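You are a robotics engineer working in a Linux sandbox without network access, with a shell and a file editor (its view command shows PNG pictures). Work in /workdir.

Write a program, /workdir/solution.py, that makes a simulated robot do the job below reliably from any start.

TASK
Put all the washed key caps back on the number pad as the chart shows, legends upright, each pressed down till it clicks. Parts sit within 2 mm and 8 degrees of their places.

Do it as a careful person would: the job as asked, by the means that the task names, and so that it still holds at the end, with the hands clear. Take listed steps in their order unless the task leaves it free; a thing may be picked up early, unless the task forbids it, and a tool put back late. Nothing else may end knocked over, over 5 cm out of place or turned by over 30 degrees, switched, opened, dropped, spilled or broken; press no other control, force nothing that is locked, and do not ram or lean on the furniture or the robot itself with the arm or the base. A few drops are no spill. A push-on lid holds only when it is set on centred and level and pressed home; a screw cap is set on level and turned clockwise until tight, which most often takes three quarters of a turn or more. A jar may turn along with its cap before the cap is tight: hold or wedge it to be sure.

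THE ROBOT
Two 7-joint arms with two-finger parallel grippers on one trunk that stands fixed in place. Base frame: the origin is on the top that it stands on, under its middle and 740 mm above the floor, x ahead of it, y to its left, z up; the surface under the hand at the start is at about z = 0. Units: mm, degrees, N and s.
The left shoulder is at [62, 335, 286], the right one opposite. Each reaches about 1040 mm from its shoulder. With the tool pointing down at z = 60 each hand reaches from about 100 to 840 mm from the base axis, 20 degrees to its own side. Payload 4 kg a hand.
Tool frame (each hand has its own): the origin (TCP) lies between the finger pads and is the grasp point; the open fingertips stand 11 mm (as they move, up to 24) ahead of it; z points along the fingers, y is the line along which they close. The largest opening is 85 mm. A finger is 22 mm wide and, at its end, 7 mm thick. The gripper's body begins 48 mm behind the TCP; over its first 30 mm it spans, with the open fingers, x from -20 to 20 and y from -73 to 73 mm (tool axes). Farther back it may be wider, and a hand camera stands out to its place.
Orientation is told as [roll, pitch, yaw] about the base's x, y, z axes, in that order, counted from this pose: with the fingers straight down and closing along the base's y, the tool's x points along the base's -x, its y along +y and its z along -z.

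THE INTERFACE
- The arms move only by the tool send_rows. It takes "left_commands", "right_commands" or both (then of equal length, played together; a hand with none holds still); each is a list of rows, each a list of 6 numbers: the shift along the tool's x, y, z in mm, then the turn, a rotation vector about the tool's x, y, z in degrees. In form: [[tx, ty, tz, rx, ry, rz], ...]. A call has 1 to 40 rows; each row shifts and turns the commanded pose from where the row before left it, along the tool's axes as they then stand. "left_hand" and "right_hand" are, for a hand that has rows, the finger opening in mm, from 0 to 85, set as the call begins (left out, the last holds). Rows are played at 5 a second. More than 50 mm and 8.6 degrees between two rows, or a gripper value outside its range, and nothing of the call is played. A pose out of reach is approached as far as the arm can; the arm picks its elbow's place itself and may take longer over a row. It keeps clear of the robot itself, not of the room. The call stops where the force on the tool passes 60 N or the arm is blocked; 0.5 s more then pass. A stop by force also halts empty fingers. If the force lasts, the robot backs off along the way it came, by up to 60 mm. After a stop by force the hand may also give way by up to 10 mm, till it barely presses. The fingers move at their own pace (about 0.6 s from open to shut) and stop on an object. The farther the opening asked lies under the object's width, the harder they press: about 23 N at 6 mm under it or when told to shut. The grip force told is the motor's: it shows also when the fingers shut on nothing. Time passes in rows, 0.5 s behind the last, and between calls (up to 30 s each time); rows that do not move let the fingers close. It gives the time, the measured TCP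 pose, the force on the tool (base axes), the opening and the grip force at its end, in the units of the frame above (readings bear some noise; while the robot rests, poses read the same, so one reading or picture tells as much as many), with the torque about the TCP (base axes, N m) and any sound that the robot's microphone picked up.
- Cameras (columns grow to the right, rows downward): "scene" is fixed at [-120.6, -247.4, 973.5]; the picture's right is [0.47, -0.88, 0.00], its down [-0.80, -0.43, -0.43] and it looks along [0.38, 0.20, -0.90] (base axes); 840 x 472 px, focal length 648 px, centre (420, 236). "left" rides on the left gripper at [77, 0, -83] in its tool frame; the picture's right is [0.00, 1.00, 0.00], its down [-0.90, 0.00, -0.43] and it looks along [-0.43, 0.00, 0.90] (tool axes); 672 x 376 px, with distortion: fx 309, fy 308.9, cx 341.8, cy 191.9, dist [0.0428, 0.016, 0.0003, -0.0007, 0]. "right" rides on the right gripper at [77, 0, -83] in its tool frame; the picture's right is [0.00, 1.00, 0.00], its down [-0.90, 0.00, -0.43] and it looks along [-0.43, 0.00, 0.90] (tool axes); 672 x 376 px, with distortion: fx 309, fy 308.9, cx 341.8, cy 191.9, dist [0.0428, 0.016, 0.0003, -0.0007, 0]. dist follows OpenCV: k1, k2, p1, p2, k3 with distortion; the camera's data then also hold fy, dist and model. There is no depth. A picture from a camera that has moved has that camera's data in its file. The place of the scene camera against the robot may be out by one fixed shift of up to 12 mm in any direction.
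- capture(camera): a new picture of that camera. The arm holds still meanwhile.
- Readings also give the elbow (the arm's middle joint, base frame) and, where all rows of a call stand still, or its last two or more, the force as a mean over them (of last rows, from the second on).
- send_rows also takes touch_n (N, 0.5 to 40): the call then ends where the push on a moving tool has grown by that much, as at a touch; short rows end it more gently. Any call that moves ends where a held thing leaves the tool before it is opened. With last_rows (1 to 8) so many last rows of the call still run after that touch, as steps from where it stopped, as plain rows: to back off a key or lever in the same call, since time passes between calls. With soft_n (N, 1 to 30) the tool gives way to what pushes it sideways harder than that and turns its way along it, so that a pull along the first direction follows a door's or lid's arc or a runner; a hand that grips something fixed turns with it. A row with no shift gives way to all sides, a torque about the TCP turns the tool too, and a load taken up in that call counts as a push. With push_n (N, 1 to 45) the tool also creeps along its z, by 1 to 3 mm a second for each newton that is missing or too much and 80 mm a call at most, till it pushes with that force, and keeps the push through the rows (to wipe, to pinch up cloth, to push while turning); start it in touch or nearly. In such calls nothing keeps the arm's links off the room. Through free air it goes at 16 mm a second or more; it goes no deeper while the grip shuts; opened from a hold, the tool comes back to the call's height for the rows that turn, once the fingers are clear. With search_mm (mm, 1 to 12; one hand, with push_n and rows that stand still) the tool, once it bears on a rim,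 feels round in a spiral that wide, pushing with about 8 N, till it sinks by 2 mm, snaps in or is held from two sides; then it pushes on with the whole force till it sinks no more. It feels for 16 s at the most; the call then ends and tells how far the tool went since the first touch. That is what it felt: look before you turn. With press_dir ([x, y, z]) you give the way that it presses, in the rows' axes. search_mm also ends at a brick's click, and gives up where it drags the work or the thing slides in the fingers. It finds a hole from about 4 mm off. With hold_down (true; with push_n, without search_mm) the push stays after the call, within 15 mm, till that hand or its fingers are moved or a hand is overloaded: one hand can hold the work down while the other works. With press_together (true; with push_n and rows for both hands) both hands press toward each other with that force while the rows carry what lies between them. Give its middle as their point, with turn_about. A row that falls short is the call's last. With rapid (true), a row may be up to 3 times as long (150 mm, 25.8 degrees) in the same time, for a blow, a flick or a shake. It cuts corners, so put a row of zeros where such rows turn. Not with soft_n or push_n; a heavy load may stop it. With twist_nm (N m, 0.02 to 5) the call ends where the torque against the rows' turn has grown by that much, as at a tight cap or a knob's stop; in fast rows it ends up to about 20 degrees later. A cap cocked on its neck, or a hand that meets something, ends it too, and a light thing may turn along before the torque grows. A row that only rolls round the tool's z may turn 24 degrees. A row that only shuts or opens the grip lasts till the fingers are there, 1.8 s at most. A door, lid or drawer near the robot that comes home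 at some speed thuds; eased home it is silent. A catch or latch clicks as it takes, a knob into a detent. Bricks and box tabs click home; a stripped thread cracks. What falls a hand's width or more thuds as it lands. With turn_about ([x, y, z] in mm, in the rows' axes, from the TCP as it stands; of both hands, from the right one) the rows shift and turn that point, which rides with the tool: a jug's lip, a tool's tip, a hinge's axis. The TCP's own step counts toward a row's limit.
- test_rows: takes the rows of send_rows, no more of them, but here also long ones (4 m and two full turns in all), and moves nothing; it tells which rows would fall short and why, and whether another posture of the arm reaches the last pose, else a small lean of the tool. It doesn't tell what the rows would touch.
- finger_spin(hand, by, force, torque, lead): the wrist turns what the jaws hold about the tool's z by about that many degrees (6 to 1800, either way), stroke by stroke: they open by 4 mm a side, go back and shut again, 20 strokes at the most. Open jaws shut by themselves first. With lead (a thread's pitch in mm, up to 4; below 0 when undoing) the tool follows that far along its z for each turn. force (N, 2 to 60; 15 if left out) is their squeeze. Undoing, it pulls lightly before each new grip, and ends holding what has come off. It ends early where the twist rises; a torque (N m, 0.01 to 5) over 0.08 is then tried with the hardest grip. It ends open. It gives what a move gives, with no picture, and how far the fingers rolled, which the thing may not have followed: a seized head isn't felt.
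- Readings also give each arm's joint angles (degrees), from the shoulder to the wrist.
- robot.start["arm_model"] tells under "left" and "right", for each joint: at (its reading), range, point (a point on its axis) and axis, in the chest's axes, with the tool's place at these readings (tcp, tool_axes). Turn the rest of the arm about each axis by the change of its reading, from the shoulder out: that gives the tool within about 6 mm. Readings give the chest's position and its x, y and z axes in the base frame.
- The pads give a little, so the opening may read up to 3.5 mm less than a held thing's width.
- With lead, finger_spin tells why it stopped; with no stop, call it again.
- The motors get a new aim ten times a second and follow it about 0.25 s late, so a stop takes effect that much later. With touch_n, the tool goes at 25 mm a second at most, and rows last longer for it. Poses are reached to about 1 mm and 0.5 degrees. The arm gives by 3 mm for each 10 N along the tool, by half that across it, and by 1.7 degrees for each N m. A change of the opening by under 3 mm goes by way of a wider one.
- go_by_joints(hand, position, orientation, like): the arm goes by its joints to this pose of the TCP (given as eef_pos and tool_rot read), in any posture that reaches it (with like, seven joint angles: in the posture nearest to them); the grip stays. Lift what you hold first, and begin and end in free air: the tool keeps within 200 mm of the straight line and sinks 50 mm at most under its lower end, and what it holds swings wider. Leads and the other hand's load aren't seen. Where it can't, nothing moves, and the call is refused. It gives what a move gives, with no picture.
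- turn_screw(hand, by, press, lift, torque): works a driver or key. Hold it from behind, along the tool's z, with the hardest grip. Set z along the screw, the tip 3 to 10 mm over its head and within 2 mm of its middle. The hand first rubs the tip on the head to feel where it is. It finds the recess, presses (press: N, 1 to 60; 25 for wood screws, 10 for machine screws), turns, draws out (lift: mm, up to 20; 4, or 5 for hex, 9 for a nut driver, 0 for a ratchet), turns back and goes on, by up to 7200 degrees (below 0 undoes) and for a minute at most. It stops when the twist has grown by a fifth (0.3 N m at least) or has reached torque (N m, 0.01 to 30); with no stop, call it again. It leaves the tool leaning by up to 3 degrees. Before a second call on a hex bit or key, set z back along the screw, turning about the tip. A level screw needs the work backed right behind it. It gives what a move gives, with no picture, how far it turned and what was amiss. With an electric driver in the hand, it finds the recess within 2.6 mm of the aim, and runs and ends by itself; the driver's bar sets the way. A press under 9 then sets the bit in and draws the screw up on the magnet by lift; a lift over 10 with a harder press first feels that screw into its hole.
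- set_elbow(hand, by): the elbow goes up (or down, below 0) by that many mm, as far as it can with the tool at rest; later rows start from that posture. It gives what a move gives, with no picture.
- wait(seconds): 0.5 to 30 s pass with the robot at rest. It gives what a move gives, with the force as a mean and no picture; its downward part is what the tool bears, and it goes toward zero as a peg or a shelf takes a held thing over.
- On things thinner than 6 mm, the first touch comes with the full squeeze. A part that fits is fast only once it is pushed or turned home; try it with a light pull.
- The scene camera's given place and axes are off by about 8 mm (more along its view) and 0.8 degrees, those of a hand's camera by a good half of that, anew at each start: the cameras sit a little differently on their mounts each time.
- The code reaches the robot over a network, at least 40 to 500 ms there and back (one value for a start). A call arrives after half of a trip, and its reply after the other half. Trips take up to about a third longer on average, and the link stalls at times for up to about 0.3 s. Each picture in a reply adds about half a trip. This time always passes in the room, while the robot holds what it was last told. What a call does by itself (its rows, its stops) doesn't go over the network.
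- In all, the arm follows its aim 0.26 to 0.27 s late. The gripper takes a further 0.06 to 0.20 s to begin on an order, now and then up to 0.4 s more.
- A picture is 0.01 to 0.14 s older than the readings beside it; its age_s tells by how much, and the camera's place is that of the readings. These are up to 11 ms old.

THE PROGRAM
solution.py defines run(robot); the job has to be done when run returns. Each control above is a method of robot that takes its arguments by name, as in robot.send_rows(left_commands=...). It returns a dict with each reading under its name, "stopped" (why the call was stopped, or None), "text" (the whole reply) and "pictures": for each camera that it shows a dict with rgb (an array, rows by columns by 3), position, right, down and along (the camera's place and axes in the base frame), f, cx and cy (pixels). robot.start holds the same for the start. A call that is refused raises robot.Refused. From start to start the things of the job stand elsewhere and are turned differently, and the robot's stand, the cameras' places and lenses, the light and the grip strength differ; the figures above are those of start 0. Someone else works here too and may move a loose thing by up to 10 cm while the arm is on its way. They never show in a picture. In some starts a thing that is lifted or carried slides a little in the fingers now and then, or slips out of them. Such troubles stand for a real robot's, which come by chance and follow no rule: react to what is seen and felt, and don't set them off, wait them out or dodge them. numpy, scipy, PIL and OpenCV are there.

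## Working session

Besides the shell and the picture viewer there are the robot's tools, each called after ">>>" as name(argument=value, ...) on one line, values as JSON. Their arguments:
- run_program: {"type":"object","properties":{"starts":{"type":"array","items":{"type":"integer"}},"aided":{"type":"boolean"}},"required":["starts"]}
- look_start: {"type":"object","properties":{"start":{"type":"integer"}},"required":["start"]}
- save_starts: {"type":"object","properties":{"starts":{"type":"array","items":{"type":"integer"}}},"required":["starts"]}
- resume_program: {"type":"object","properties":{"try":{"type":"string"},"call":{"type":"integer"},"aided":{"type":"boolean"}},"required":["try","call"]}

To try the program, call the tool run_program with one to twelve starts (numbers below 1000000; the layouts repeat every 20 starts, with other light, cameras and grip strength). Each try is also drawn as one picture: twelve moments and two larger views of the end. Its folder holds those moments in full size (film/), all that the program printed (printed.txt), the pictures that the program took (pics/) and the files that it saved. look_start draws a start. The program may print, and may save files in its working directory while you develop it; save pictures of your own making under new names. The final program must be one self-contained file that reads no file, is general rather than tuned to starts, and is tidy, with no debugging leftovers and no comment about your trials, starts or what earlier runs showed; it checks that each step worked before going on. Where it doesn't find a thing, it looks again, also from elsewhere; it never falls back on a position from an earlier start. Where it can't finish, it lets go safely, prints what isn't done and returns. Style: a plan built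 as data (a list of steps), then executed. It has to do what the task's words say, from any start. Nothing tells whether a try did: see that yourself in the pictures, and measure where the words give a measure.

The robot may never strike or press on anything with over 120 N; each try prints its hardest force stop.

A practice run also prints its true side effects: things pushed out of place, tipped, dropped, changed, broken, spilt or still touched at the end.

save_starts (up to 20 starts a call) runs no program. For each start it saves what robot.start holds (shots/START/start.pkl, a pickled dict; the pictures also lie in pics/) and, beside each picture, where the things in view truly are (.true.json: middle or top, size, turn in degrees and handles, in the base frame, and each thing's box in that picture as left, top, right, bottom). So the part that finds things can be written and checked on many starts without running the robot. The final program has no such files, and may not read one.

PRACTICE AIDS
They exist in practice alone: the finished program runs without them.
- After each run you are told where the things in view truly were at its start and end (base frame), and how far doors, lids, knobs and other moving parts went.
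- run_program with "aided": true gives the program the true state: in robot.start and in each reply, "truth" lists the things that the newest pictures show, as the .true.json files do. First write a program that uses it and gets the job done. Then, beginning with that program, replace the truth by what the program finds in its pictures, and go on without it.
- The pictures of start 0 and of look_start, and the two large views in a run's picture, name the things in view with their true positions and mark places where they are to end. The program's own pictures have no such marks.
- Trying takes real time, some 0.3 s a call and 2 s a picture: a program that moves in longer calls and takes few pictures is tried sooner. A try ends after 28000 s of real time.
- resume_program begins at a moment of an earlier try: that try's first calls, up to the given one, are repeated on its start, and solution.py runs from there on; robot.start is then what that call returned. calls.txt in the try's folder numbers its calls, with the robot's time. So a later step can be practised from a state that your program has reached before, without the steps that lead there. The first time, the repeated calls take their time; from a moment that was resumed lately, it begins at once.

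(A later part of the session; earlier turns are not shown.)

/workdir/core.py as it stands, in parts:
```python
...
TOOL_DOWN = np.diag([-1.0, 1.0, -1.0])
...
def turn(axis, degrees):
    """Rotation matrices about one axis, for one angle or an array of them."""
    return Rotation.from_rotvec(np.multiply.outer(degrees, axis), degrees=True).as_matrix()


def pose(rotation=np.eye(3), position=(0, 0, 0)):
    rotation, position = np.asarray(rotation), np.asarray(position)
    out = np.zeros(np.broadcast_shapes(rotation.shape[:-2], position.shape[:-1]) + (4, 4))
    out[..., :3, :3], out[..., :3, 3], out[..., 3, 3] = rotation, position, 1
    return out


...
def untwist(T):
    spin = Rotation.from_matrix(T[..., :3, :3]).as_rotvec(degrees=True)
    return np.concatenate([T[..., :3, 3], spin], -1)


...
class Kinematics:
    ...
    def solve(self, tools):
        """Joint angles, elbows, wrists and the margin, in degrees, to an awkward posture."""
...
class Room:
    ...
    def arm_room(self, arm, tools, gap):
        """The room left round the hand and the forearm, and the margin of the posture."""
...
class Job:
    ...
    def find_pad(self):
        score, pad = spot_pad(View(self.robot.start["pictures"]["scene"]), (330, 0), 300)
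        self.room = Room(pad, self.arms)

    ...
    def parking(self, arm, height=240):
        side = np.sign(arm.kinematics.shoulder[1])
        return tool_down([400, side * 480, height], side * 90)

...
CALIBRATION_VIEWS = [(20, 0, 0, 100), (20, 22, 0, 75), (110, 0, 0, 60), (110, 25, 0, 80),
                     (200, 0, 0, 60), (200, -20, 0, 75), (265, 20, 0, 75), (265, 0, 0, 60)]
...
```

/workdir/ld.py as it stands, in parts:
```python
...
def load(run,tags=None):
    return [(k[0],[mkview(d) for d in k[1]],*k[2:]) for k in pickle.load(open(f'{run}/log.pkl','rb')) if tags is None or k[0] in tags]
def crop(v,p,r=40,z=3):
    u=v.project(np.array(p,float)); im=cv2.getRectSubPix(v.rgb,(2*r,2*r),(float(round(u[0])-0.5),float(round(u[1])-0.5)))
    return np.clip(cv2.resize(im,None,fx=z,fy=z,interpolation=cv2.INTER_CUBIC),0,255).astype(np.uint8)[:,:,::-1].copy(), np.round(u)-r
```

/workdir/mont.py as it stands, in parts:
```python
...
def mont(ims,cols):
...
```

```bash
cd /workdir && cat parts/70_room.py parts/80_job.py mains/dev.py mains/collect.py ld.py mont.py; nproc; free -g
```

```text
# ---------------------------------------------------------------- the room

@dataclass
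class Box:
    pose: np.ndarray
    half: np.ndarray

    def distance(self, points):
        beyond = np.abs((points - self.pose[:3, 3]) @ self.pose[:3, :3]) - self.half
        return np.linalg.norm(np.maximum(beyond, 0), axis=-1) + np.minimum(beyond.max(-1), 0)


def box(frame, low, high):
    low, high = np.array(low, float), np.array(high, float)
    return Box(frame @ pose(position=(low + high) / 2), (high - low) / 2)


def tip_ahead(gap):
    """How far the fingertips stand ahead of the TCP."""
    return np.interp(gap, (0, 16, 30, 50, 85), (24.0, 24.2, 23.6, 21.1, 11.0))


def finger_points(gap):
    """Points on the last 30 mm of both fingers, in the tool's frame."""
    ends = grid(np.linspace(-11, 11, 7), (0, 3.5, 7), (0,))
    sides = grid((-11, -4, 4, 11), (0, 7), (-5, -10, -16, -23, -30))
    backs = grid((-8, 0, 8), (13,), (-8, -16, -26))
    one = np.vstack([ends, sides, backs]) + [0, gap / 2, tip_ahead(gap)]
    return np.vstack([one, one * [1, -1, 1]])


def hand_balls(gap):
    """Balls (x, y, z, radius) that hold the knuckles, the camera and the wrist, in the tool's frame."""
    half = gap / 2
    knuckles = [(0, half + 10, -22, 17), (0, half + 20, -32, 17), (0, min(half + 32, 58), -50, 19),
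                (0, min(half + 42, 58), -70, 19), (0, 20, -75, 24)]
    body = [(0, 0, -125, 46), (-42, 0, -105, 24), (82, 0, -103, 24), (55, 0, -120, 14),
            (55, 22, -165, 32), (55, -22, -165, 32), (0, 0, -180, 48), (0, 0, -240, 50), (0, 0, -310, 58)]
    return np.vstack([knuckles, np.multiply(knuckles, [1, -1, 1, 1]), body]).astype(float)


class Room:
    """What the hands must keep clear of."""

    CELL = 2.0
    ORIGIN = np.array([-60.0, -800.0])
    SHAPE = (400, 800)

    def __init__(self, pad, arms):
        self.pad, self.arms, self.mats = pad, arms, []
        self.cells = grid(*map(range, self.SHAPE)).reshape(*self.SHAPE, 2) * self.CELL + self.ORIGIN
        self.trunk = [box(np.eye(4), (-50, -50, 0), (50, 50, 72)),
                      box(np.eye(4), (-90, -24, 70), (79, 24, 98)),
                      box(np.eye(4), (-15, -25, 0), (35, 25, 900))]
        # Until the table has been seen, only the air in front of the chart counts as free.
        self.set_floor(self.cells[..., 0] < pad[0, 3] + 110)

    def set_floor(self, clear):
        """Takes the cells that are known to be bare table; all others may bear something tall."""
        inside, outside = (cv2.distanceTransform(part.astype(np.uint8), cv2.DIST_L2, 5)
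                           for part in (clear, ~clear))
        self.floor = (inside - outside) * self.CELL

    def floor_room(self, points):
        index = np.clip(np.rint((points[..., :2] - self.ORIGIN) / self.CELL), 0, np.subtract(self.SHAPE, 1))
        return self.floor[index[..., 0].astype(int), index[..., 1].astype(int)]

    def fixtures(self):
        plate = box(self.pad, PAD_LOW, (*PAD_HIGH[:2], PLATE_TOP))
        return [plate, box(self.pad, (-35, -45, -5), (35, 45, 0)),
                box(self.pad, (PAD_LOW[0], LAMP_BAR, -5), PAD_HIGH)] + self.mats

    def distance(self, points, boxes=()):
        """From the points to the furniture, the robot's own stand and the given boxes."""
        height = points[..., 2]
        out = np.maximum(self.floor_room(points) + np.maximum(height - 60, 0) * 0.45, height - 290)
        for arm in self.arms:
            aside = np.linalg.norm(points[..., :2] - arm.kinematics.shoulder[:2], axis=-1)
            out = np.minimum(out, np.maximum(aside - 55, height - 350))
        low, high = points.reshape(-1, 3).min(0), points.reshape(-1, 3).max(0)
        for thing in [*self.trunk, *boxes]:
            centre = thing.pose[:3, 3]
            if np.linalg.norm(np.clip(centre, low, high) - centre) < np.linalg.norm(thing.half) + 70:
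                out = np.minimum(out, thing.distance(points))
        return out

    def finger_room(self, tools, gap, boxes):
        points = apply(tools, finger_points(gap))
        return np.minimum(self.distance(points, self.fixtures() + boxes), points[..., 2]).min(-1)

    def arm_room(self, arm, tools, gap):
        """The room left round the hand and the forearm, and the margin of the posture."""
        _, elbow, wrist, margin = arm.kinematics.solve(tools)
        balls = hand_balls(gap)
        forearm = wrist[:, None] + np.linspace(0.2, 1, 5)[:, None] * (elbow - wrist)[:, None]
        points = np.concatenate([apply(tools, balls[:, :3]), forearm], 1)
        room = np.minimum(self.distance(points), points[..., 2] - LOW_THINGS)
        for other in self.arms:
            if other is not arm:
                room = np.minimum(room, np.linalg.norm(points[:, :, None] - other.spine(), axis=-1).min(-1) - 60)
        return (room - np.concatenate([balls[:, 3], [48] * 5])).min(1), margin

    def ease(self, arm, tools, gap):
        """For poses in free air: above 0 where the arm takes them well clear of everything."""
        room, margin = self.arm_room(arm, tools, gap)
        tips = apply(tools, grid((-11, 11), (-gap / 2 - 7, gap / 2 + 7), (tip_ahead(gap),)))
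        return np.min([room - 4, margin, self.distance(tips).min(1) - 2, tips[..., 2].min(1) - LOW_THINGS - 4], 0)

    def route(self, arm, goal, gap):
        """Tool poses that lead to the goal through free air."""
        start = arm.aim
        floor = min(0, *self.ease(arm, np.array([start, goal]), gap)) - 0.5
        wrist_roll = arm.kinematics.solve(start[None])[0][0, 6]

        def leg(a, b, roll):
            for extra in (0, 360, -360):
                tools = between(a, b, extra)
                rolls = arm.kinematics.solve(tools)[0][:, 6]
                if np.abs(np.diff([roll, *rolls])).max() < 60 and self.ease(arm, tools, gap).min() > floor:
                    return tools, rolls[-1]
            return None, None

        stops = self.pad[:3, 3] * [1, 1, 0] + grid((-60, 10, 60), (-220, -110, 0, 110, 220), (100, 170, 250))
        stops = [*stops, (start[:3, 3] + goal[:3, 3]) / 2 + 60 * Z]
        stops.sort(key=lambda p: np.linalg.norm(p - start[:3, 3]) + np.linalg.norm(p - goal[:3, 3]))
        yaw_a, yaw_b = yaw_and_lean(start)[0], yaw_and_lean(goal)[0]
        options = [[]] + [[tool_down(p, yaw) for yaw in yaws] for p in stops
                          for yaws in ([yaw_b], [yaw_a], [yaw_a, yaw_b], [yaw_a + 90], [yaw_a - 90])]
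        for vias in options:
            if vias and self.ease(arm, np.array(vias), gap).min() < 0:
                continue
            legs, roll = [], wrist_roll
            for a, b in itertools.pairwise([start, *vias, goal]):
                tools, roll = leg(a, b, roll)
                if tools is None:
                    break
                legs.append(tools)
            else:
                return np.concatenate(legs)
        raise Trouble(f"the {arm.side} arm finds no free way")

    def viewpoints(self, arm, target, distance, gap):
        """Tool poses from which the hand's camera sees the target, and a cost for each."""
        yaw, lean, slant, far = grid(range(0, 360, 15), (-15, 0, 15, 30), (14, 26), (1, 1.25, 1.6)).T
        spin = turn(Z, yaw) @ TOOL_DOWN @ turn(Y, -lean)
        in_tool = arm.mount[:3, 3] + (distance * far)[:, None] * (turn(Y, -slant) @ Z)
        tools = pose(spin, target - np.einsum("nij,nj->ni", spin, in_tool))
        ease = self.ease(arm, tools, gap)
        eyes = (tools @ arm.mount)[:, :3, 3]
        sight = eyes[:, None] + np.linspace(0, 0.75, 7)[:, None] * (target - eyes)[:, None]
        good = (ease > 2) & (self.distance(sight).min(1) > 8)
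        cost = np.abs(lean) / 15 + 8 * (far - 1) + np.abs(slant - 26) / 24 + np.maximum(12 - ease, 0) / 6
        return tools[good], cost[good]


# ---------------------------------------------------------------- the job

class Job:
    def __init__(self, robot):
        self.robot = robot
        self.arms = [Arm(robot, "left"), Arm(robot, "right")]
        self.room = None
        self.active = None
        self.survey_views = []

    # ---- getting about

    def find_pad(self):
        score, pad = spot_pad(View(self.robot.start["pictures"]["scene"]), (330, 0), 300)
        self.room = Room(pad, self.arms)

    def draw_back(self):
        """Takes both hands from wherever they start to their parking places."""
        for arm in self.arms:
            arm.move(shifted(arm.aim, max(0, 320 - arm.aim[2, 3]) * Z))
        for arm in self.arms:
            arm.move(self.parking(arm, 320))
            arm.raise_elbow()
            arm.move(self.parking(arm))
            arm.raise_elbow()

    def parking(self, arm, height=240):
        side = np.sign(arm.kinematics.shoulder[1])
        return tool_down([400, side * 480, height], side * 90)

    def use(self, arm):
        """Only one arm works at a time; the other waits at its parking place."""
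        if self.active not in (None, arm):
            self.travel(self.active, self.parking(self.active))
        self.active = arm

    def travel(self, arm, goal, opening=None):
        gap = max(arm.gap, opening or 0)
        if not arm.follow(self.room.route(arm, goal, gap), opening):
            raise Trouble(f"the {arm.side} arm stopped on its way")
        arm.raise_elbow()

    def look_at(self, target, distance, others=()):
        """A picture of the target, from another side than the pictures in others."""
        options = []
        for arm in self.arms:
            tools, cost = self.room.viewpoints(arm, target, distance, 85)
            eyes = (tools @ arm.mount)[:, :3, 3]
            for view in others:
                cost = cost + np.maximum(45 - angle_between(eyes - target, view.eye - target), 0) / 5
            cost = cost + angle_between(tools[:, :3, 0], arm.aim[:3, 0]) / 120 + 3 * (arm is not self.active)
            options += [(c, arm, tool) for c, tool in zip(cost, tools)]
        for _, arm, tool in sorted(options, key=lambda option: option[0])[:8]:
            try:
                self.use(arm)
                self.travel(arm, tool, 85)
                return arm.look()
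            except Trouble as trouble:
                log('look_at',trouble)
                continue
        raise Trouble("no camera gets a view")

    # ---- learning the table

    def calibrate(self):
        """Finds each hand camera's true place from pictures of the pad taken all round it."""
        pads = []
        for arm in self.arms:
            self.use(arm)
            centre, side = self.room.pad[:3, 3], np.sign(arm.kinematics.shoulder[1])
            views = []
            for yaw, lean, roll, height in CALIBRATION_VIEWS:
                spin = turn(Z, side * yaw) @ TOOL_DOWN @ turn(Y, -lean) @ turn(X, side * roll)
                tool = pose(spin, centre - spin @ [10, 0, height])
                if self.room.ease(arm, tool[None], 85)[0] > 0:
                    self.travel(arm, tool)
                    views.append(arm.look())
                else: log('skip',arm.side,yaw,lean,roll,height,self.room.arm_room(arm,tool[None],85))
            pad, arm.correction, agreeing = calibrate_camera(views, centre)
            log('cal',arm.side,untwist(pad).round(2),untwist(arm.correction).round(2),agreeing)
            keep('cal',views)
            self.room.pad = pad
            pads.append(pad)

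    def survey(self):
        self.survey_views = []
        for aside in (-300, -100, 100, 300):
            for ahead in (-170, -20, 130):
                target = self.room.pad[:3, 3] * [1, 1, 0] + [ahead, aside, 0]
                try:
                    self.survey_views.append(self.look_at(target, 255))
                except Trouble as trouble:
                    log('survey',target,trouble)
        keep('survey',self.survey_views)


# yaw towards the arm's own side, lean, roll, and how far ahead of the TCP the pad lies
CALIBRATION_VIEWS = [(20, 0, 0, 100), (20, 22, 0, 75), (110, 0, 0, 60), (110, 25, 0, 80),
                     (200, 0, 0, 60), (200, -20, 0, 75), (265, 20, 0, 75), (265, 0, 0, 60)]

import pickle, time, traceback
np.set_printoptions(suppress=True,linewidth=250,precision=2)
KEPT=[]; _LOG=[]
def log(*a):
    if not _LOG: _LOG.append(open('log.txt','w')); _LOG.append(time.time())
    print(f'[{time.time()-_LOG[1]:.0f}]',*a,file=_LOG[0],flush=True)
def keep(tag,views,*extra):
    KEPT.append((tag,[{**{k:x for k,x in v.__dict__.items() if k in('given','pose','focal','centre','lens','tool','gap','side')},'png':cv2.imencode('.png',v.rgb.astype(np.uint8))[1]} for v in views],*extra))
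def dump(): pickle.dump(KEPT,open('log.pkl','wb'))
def run(robot):
    try:
        job=Job(robot); job.find_pad(); job.draw_back(); job.calibrate(); job.survey()
        pad=job.room.pad; keep('pad',[],pad)
        rel=job.room.cells-pad[:2,3]
        job.room.set_floor((rel[...,0]<135)&(rel[...,1]<290)&(rel[...,1]>-380))
        truth={t['name']:t for t in robot.start['truth']}
        for t in robot.capture(camera='scene')['truth']: truth[t['name']]=t
        keep('truth',[],truth)
        T=sorted([t for t in truth.values() if 'cap' in t['name']],key=lambda t:-t['centre'][1])
        for k,t in enumerate(T):
            views=[]
            try:
                for i in range(4 if t['tilt']>0 else 2):
                    views.append(job.look_at(np.array(t['centre'])+[3,-2,0],150,views))
            except Trouble as e: log(t['name'],e)
            keep('cap',views,t); log(t['name'],t['centre'],[(v.side,round(float(np.linalg.norm(v.eye-t['centre'])))) for v in views])
    except Exception: log(traceback.format_exc())
    dump()
import pickle,numpy as np,cv2,glob
from core import *
from mont import mont
def mkview(d):
    v=View.__new__(View); v.__dict__.update({k:x for k,x in d.items() if k!='png'}); v.rgb=cv2.imdecode(d['png'],-1).astype(np.float32); v.gray=v.rgb.mean(2); return v
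def load(run,tags=None):
    return [(k[0],[mkview(d) for d in k[1]],*k[2:]) for k in pickle.load(open(f'{run}/log.pkl','rb')) if tags is None or k[0] in tags]
def crop(v,p,r=40,z=3):
    u=v.project(np.array(p,float)); im=cv2.getRectSubPix(v.rgb,(2*r,2*r),(float(round(u[0])-0.5),float(round(u[1])-0.5)))
    return np.clip(cv2.resize(im,None,fx=z,fy=z,interpolation=cv2.INTER_CUBIC),0,255).astype(np.uint8)[:,:,::-1].copy(), np.round(u)-r
import cv2,sys,numpy as np
def mont(ims,cols):
    h=max(i.shape[0] for i in ims); w=max(i.shape[1] for i in ims)
    rows=(len(ims)+cols-1)//cols
    out=np.zeros((rows*h,cols*w,3),np.uint8)
    for k,i in enumerate(ims):
        if i.ndim==2: i=cv2.cvtColor(i,cv2.COLOR_GRAY2BGR)
        out[k//cols*h:k//cols*h+i.shape[0],k%cols*w:k%cols*w+i.shape[1]]=i
    return out
2
               total        used        free      shared  buff/cache   available
Mem:               3           0           3           0           0           3
Swap:              0           0           0
```

View /workdir/start0/pics/000_scene.png

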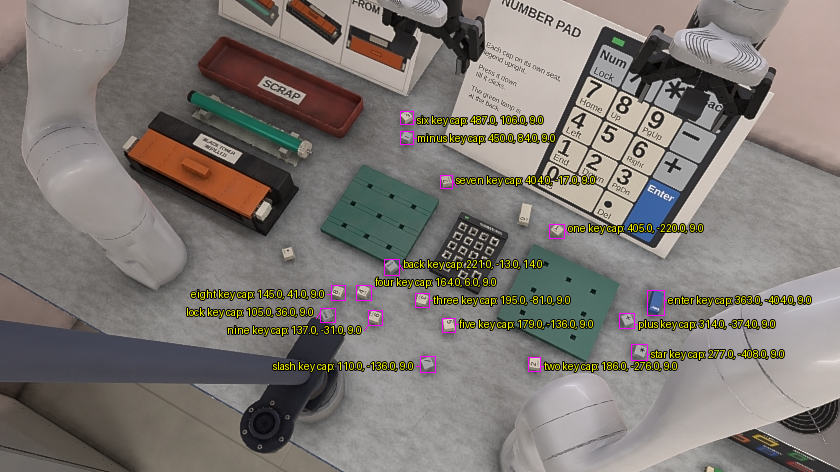

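```bash
cd /workdir && ls runs; for r in runs/008_start28 runs/008_start30 runs/008_start39; do echo == $r; cat $r/log.txt; tail -5 $r/calls.txt; done; cat runs/008_start24/log.txt; ls runs/008_start24
```

```text
002_start0
003_start9
004_start0
005_start0
006_start0
007_start22
007_start29
008_start24
008_start26
008_start27
008_start28
008_start30
008_start33
008_start36
008_start39
== runs/008_start28
[0] skip left 20 0 0 100 (array([-23.82]), array([40.52]))
[0] skip left 20 22 0 75 (array([-21.11]), array([45.67]))
[0] skip left 110 0 0 60 (array([-23.46]), array([42.18]))
[0] skip left 110 25 0 80 (array([-85.51]), array([13.02]))
[0] skip left 200 0 0 60 (array([-34.91]), array([43.38]))
[0] skip left 200 -20 0 75 (array([-19.16]), array([46.01]))
[5] skip left 265 0 0 60 (array([-42.96]), array([15.48]))
[7] cal left [ 244.61 -160.82   15.62   -0.     -0.    -90.27] [-0.03 -0.78  1.3  -0.26  0.17  0.17] [120]
[15] skip right 20 22 0 75 (array([64.05]), array([-2.03]))
[17] Traceback (most recent call last):
  File "solution.py", line 693, in run
    job=Job(robot); job.find_pad(); job.draw_back(); job.calibrate(); job.survey()
                                                     ~~~~~~~~~~~~~^^
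  File "solution.py", line 657, in calibrate
    self.travel(arm, tool)
    ~~~~~~~~~~~^^^^^^^^^^^
  File "solution.py", line 621, in travel
    raise Trouble(f"the {arm.side} arm stopped on its way")
<run_path>.Trouble: the right arm stopped on its way

11 30.1 s send_rows
12 32.9 s send_rows
13 35.5 s set_elbow
14 35.6 s capture
15 37.8 s send_rows
== runs/008_start30
[0] skip left 110 25 0 80 (array([-58.26]), array([26.49]))
[20] cal left [299.81 -60.14  16.07   0.     0.   -89.78] [ 2.4  -0.79  2.79 -0.14  0.12 -0.21] [120, 108, 108, 123, 135, 120, 120]
[31] Traceback (most recent call last):
  File "solution.py", line 693, in run
    job=Job(robot); job.find_pad(); job.draw_back(); job.calibrate(); job.survey()
                                                     ~~~~~~~~~~~~~^^
  File "solution.py", line 657, in calibrate
    self.travel(arm, tool)
    ~~~~~~~~~~~^^^^^^^^^^^
  File "solution.py", line 621, in travel
    raise Trouble(f"the {arm.side} arm stopped on its way")
<run_path>.Trouble: the right arm stopped on its way

26 52.6 s send_rows
27 55.8 s send_rows
28 57.5 s set_elbow
29 57.6 s capture
30 58.5 s send_rows
== runs/008_start39
[0] skip left 20 0 0 100 (array([-52.62]), array([43.04]))
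[0] skip left 20 22 0 75 (array([-45.9]), array([47.09]))
[0] skip left 110 0 0 60 (array([-35.17]), array([44.91]))
[0] skip left 110 25 0 80 (array([-55.72]), array([6.89]))
[0] skip left 200 0 0 60 (array([-40.97]), array([45.97]))
[0] skip left 200 -20 0 75 (array([-45.96]), array([47.38]))
[6] skip left 265 0 0 60 (array([-49.45]), array([18.63]))
[7] cal left [ 299.62 -164.39   15.38   -0.     -0.    -90.17] [ 0.01  0.77 -1.38  0.22 -0.06 -0.06] [108]
[20] Traceback (most recent call last):
  File "solution.py", line 693, in run
    job=Job(robot); job.find_pad(); job.draw_back(); job.calibrate(); job.survey()
                                                     ~~~~~~~~~~~~~^^
  File "solution.py", line 657, in calibrate
    self.travel(arm, tool)
    ~~~~~~~~~~~^^^^^^^^^^^
  File "solution.py", line 621, in travel
    raise Trouble(f"the {arm.side} arm stopped on its way")
<run_path>.Trouble: the right arm stopped on its way

12 33.2 s send_rows
13 36.2 s send_rows
14 39.0 s set_elbow
15 39.5 s capture
16 41.2 s send_rows
[0] cal left [ 300.3  -109.9    16.7    -0.     -0.    -90.04] [-2.47 -2.73  9.88  0.19 -0.1   0.34] [108, 108, 108, 108, 120, 123, 108, 120]
[38] cal right [ 299.25 -109.93   15.86   -0.     -0.    -90.17] [ 5.65 -2.8   2.63  0.32 -0.02  0.53] [120, 108, 108, 108, 120, 116, 120, 120]
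[96] point key cap [181.0, 152.0, 9.0] [('right', 150), ('right', 152)]
[106] zero key cap [395.0, 137.0, 9.0] [('right', 150), ('right', 150)]
[114] lock key cap [418.0, 80.0, 9.0] [('right', 151), ('right', 150)]
[123] back key cap [155.0, 56.0, 9.0] [('right', 150), ('right', 149)]
[135] eight key cap [414.0, 43.0, 9.0] [('right', 151), ('right', 150)]
[152] six key cap [294.0, -29.0, 14.0] [('right', 151), ('right', 151), ('right', 153), ('right', 149)]
[160] five key cap [219.0, -61.0, 9.0] [('right', 151), ('right', 152)]
[171] minus key cap [72.0, -72.0, 9.0] [('right', 152), ('right', 152)]
[177] seven key cap [148.0, -120.0, 9.0] [('right', 151), ('right', 150)]
[181] two key cap [190.0, -134.0, 9.0] [('right', 150), ('right', 152)]
[195] one key cap [240.0, -169.0, 9.0] [('right', 151), ('right', 149), ('right', 152), ('right', 154)]
[200] four key cap [168.0, -170.0, 9.0] [('right', 152), ('right', 151)]
[204] enter key cap [109.0, -182.0, 9.0] [('right', 151), ('right', 153)]
[211] star key cap [396.0, -185.0, 9.0] [('right', 152), ('right', 153)]
[218] plus key cap [131.0, -294.0, 9.0] [('right', 189), ('right', 193)]
[223] nine key cap [255.0, -377.0, 9.0] [('right', 155), ('right', 152)]
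[233] three key cap [386.0, -382.0, 9.0] [('right', 154), ('right', 153)]
[244] slash key cap [451.0, -391.0, 9.0] [('right', 190), ('right', 241)]
calls.txt
film
film.png
log.pkl
log.txt
pics
printed.txt
solution.py
```

```bash
cd /workdir && cat > t1.py <<'E'
from core import *
import pickle
class R: pass
r=R(); r.start=pickle.load(open('shots/19/start.pkl','rb'))
job=Job(r); job.find_pad()
print(untwist(job.room.pad))
L,Rr=job.arms
for a in job.arms:
    a.aim=job.parking(a); j,e,w,m=a.kinematics.solve(a.aim[None]); print(j,e,w,m)
    a.reading=dict(a.reading); a.reading[a.side+'_elbow']=e[0]
arm=L; side=1; centre=job.room.pad[:3,3]
for yaw, lean, roll, height in CALIBRATION_VIEWS:
    spin = turn(Z, side * yaw) @ TOOL_DOWN @ turn(Y, -lean) @ turn(X, side * roll)
    tool = pose(spin, centre - spin @ [10, 0, height])
    print(yaw,lean,job.room.arm_room(arm,tool[None],85))
for k in ('left','right'): print(r.start[k+'_eef_pos'],r.start[k+'_elbow'], r.start['arm_model'][k]['range'])
E
python3 t1.py
```

```text
[ 298.  -162.    15.5   -0.    -0.   -90. ]
[[-23.83  12.82   0.   104.94   0.    62.23 113.82]] [[145.53 367.62 695.97]] [[400.  480.  549.5]] [12.82]
[[-23.8   12.83  -0.   104.95   0.    62.22 113.8 ]] [[ 145.57 -367.79  695.98]] [[ 400.  -480.   549.5]] [12.83]
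20 0 (array([93.5]), array([42.43]))
20 22 (array([39.21]), array([46.63]))
110 0 (array([53.5]), array([44.26]))
110 25 (array([48.55]), array([8.56]))
200 0 (array([53.5]), array([45.42]))
200 -20 (array([36.09]), array([46.94]))
265 20 (array([55.76]), array([19.99]))
265 0 (array([52.38]), array([18.28]))
[543.1, -24.8, 312.7] [306.7, 179.1, 591.1] [[-175.0, 175.0], [-126.0, 126.0], [-175.0, 175.0], [2.0, 145.0], [-175.0, 175.0], [-117.0, 117.0], [-175.0, 175.0]]
[436.5, -556.3, 264.0] [214.6, -362.1, 677.5] [[-175.0, 175.0], [-126.0, 126.0], [-175.0, 175.0], [2.0, 145.0], [-175.0, 175.0], [-117.0, 117.0], [-175.0, 175.0]]
```

View /workdir/runs/008_start39/film.png

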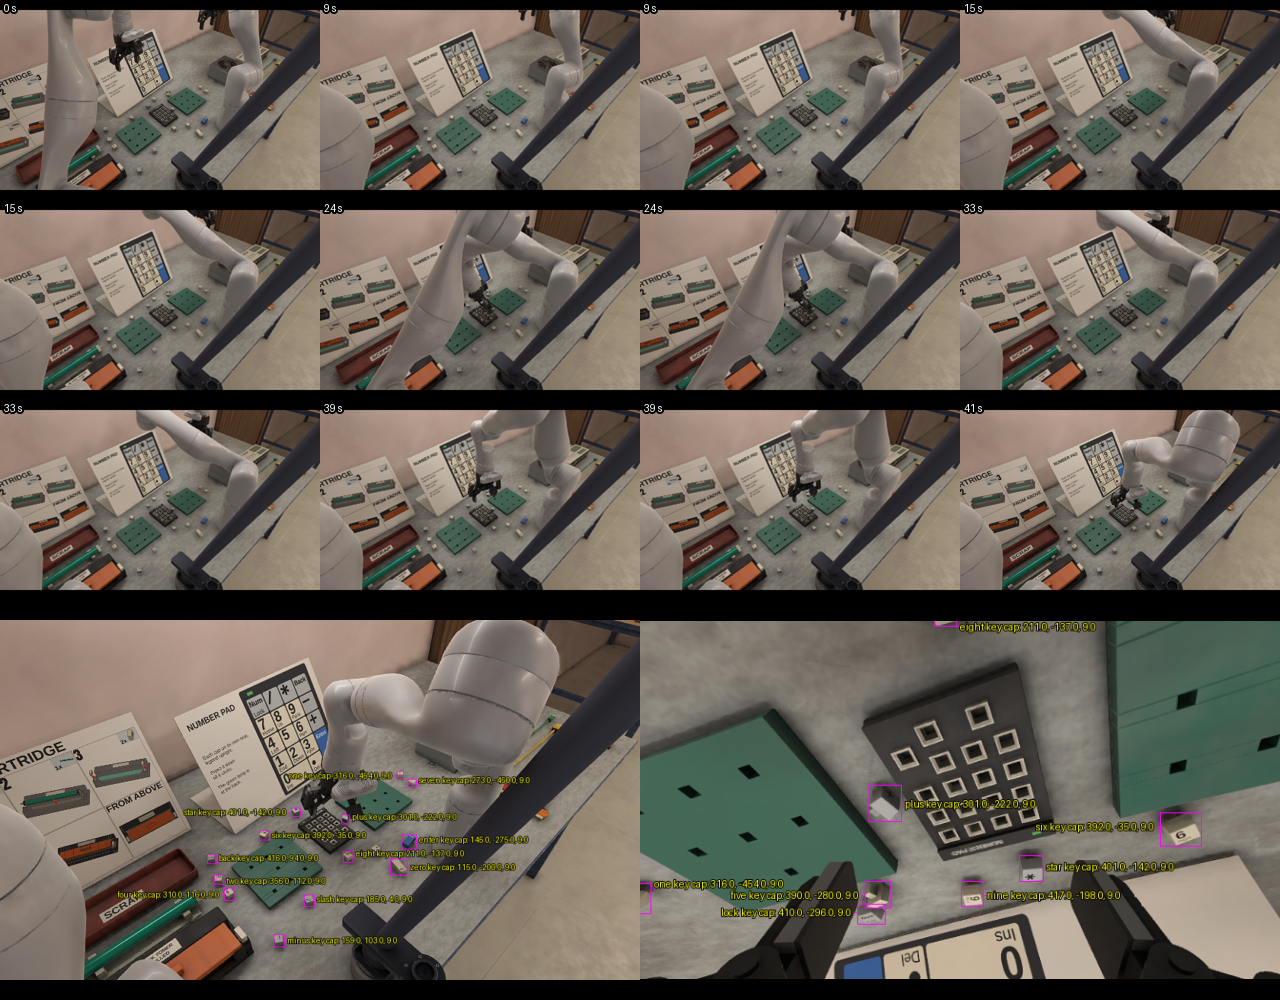

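```bash
cd /workdir && cat > t2.py <<'E'
from ld import *
ims=[]
for run in ('runs/008_start24','runs/007_start22','runs/008_start27','runs/008_start36'):
    for tag,views,t in load(run,['cap']):
        if t['tilt']>0:
            print(run,t['name'],t['centre'],t['tilt'],{k:v for k,v in t.items() if k not in('name','centre','tilt','box')})
            for v in views[:4]: ims.append(crop(v,t['centre'],36,3)[0])
cv2.imwrite('v/a.png',mont(ims,8)); print(len(ims))
E
python3 t2.py
```

```text
runs/008_start24 six key cap [294.0, -29.0, 14.0] 5 {'size': [18.0, 18.0, 18.0], 'yaw': -167.0, 'foot_top_z': [4.0, 24.0]}
runs/008_start24 one key cap [240.0, -169.0, 9.0] 97 {'size': [18.0, 18.0, 18.0], 'yaw': -179.0, 'foot_top_z': [-1.0, 19.0]}
runs/007_start22 minus key cap [185.0, 149.0, 9.0] 180 {'size': [18.0, 18.0, 18.0], 'yaw': 118.0, 'foot_top_z': [0.0, 18.0]}
runs/007_start22 seven key cap [385.0, -128.0, 8.0] 52 {'size': [18.0, 18.0, 18.0], 'yaw': 105.0, 'foot_top_z': [-5.0, 20.0]}
runs/008_start27 zero key cap [357.0, 239.0, 9.0] 27 {'size': [37.0, 18.0, 18.0], 'yaw': 80.0, 'foot_top_z': [-7.0, 26.0]}
runs/008_start27 enter key cap [385.0, -236.0, 9.0] 27 {'size': [18.0, 37.0, 18.0], 'yaw': -125.0, 'foot_top_z': [-7.0, 26.0]}
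runs/008_start36 enter key cap [217.0, -178.0, 10.0] 26 {'size': [18.0, 37.0, 18.0], 'yaw': -104.0, 'foot_top_z': [-7.0, 27.0]}
28
```

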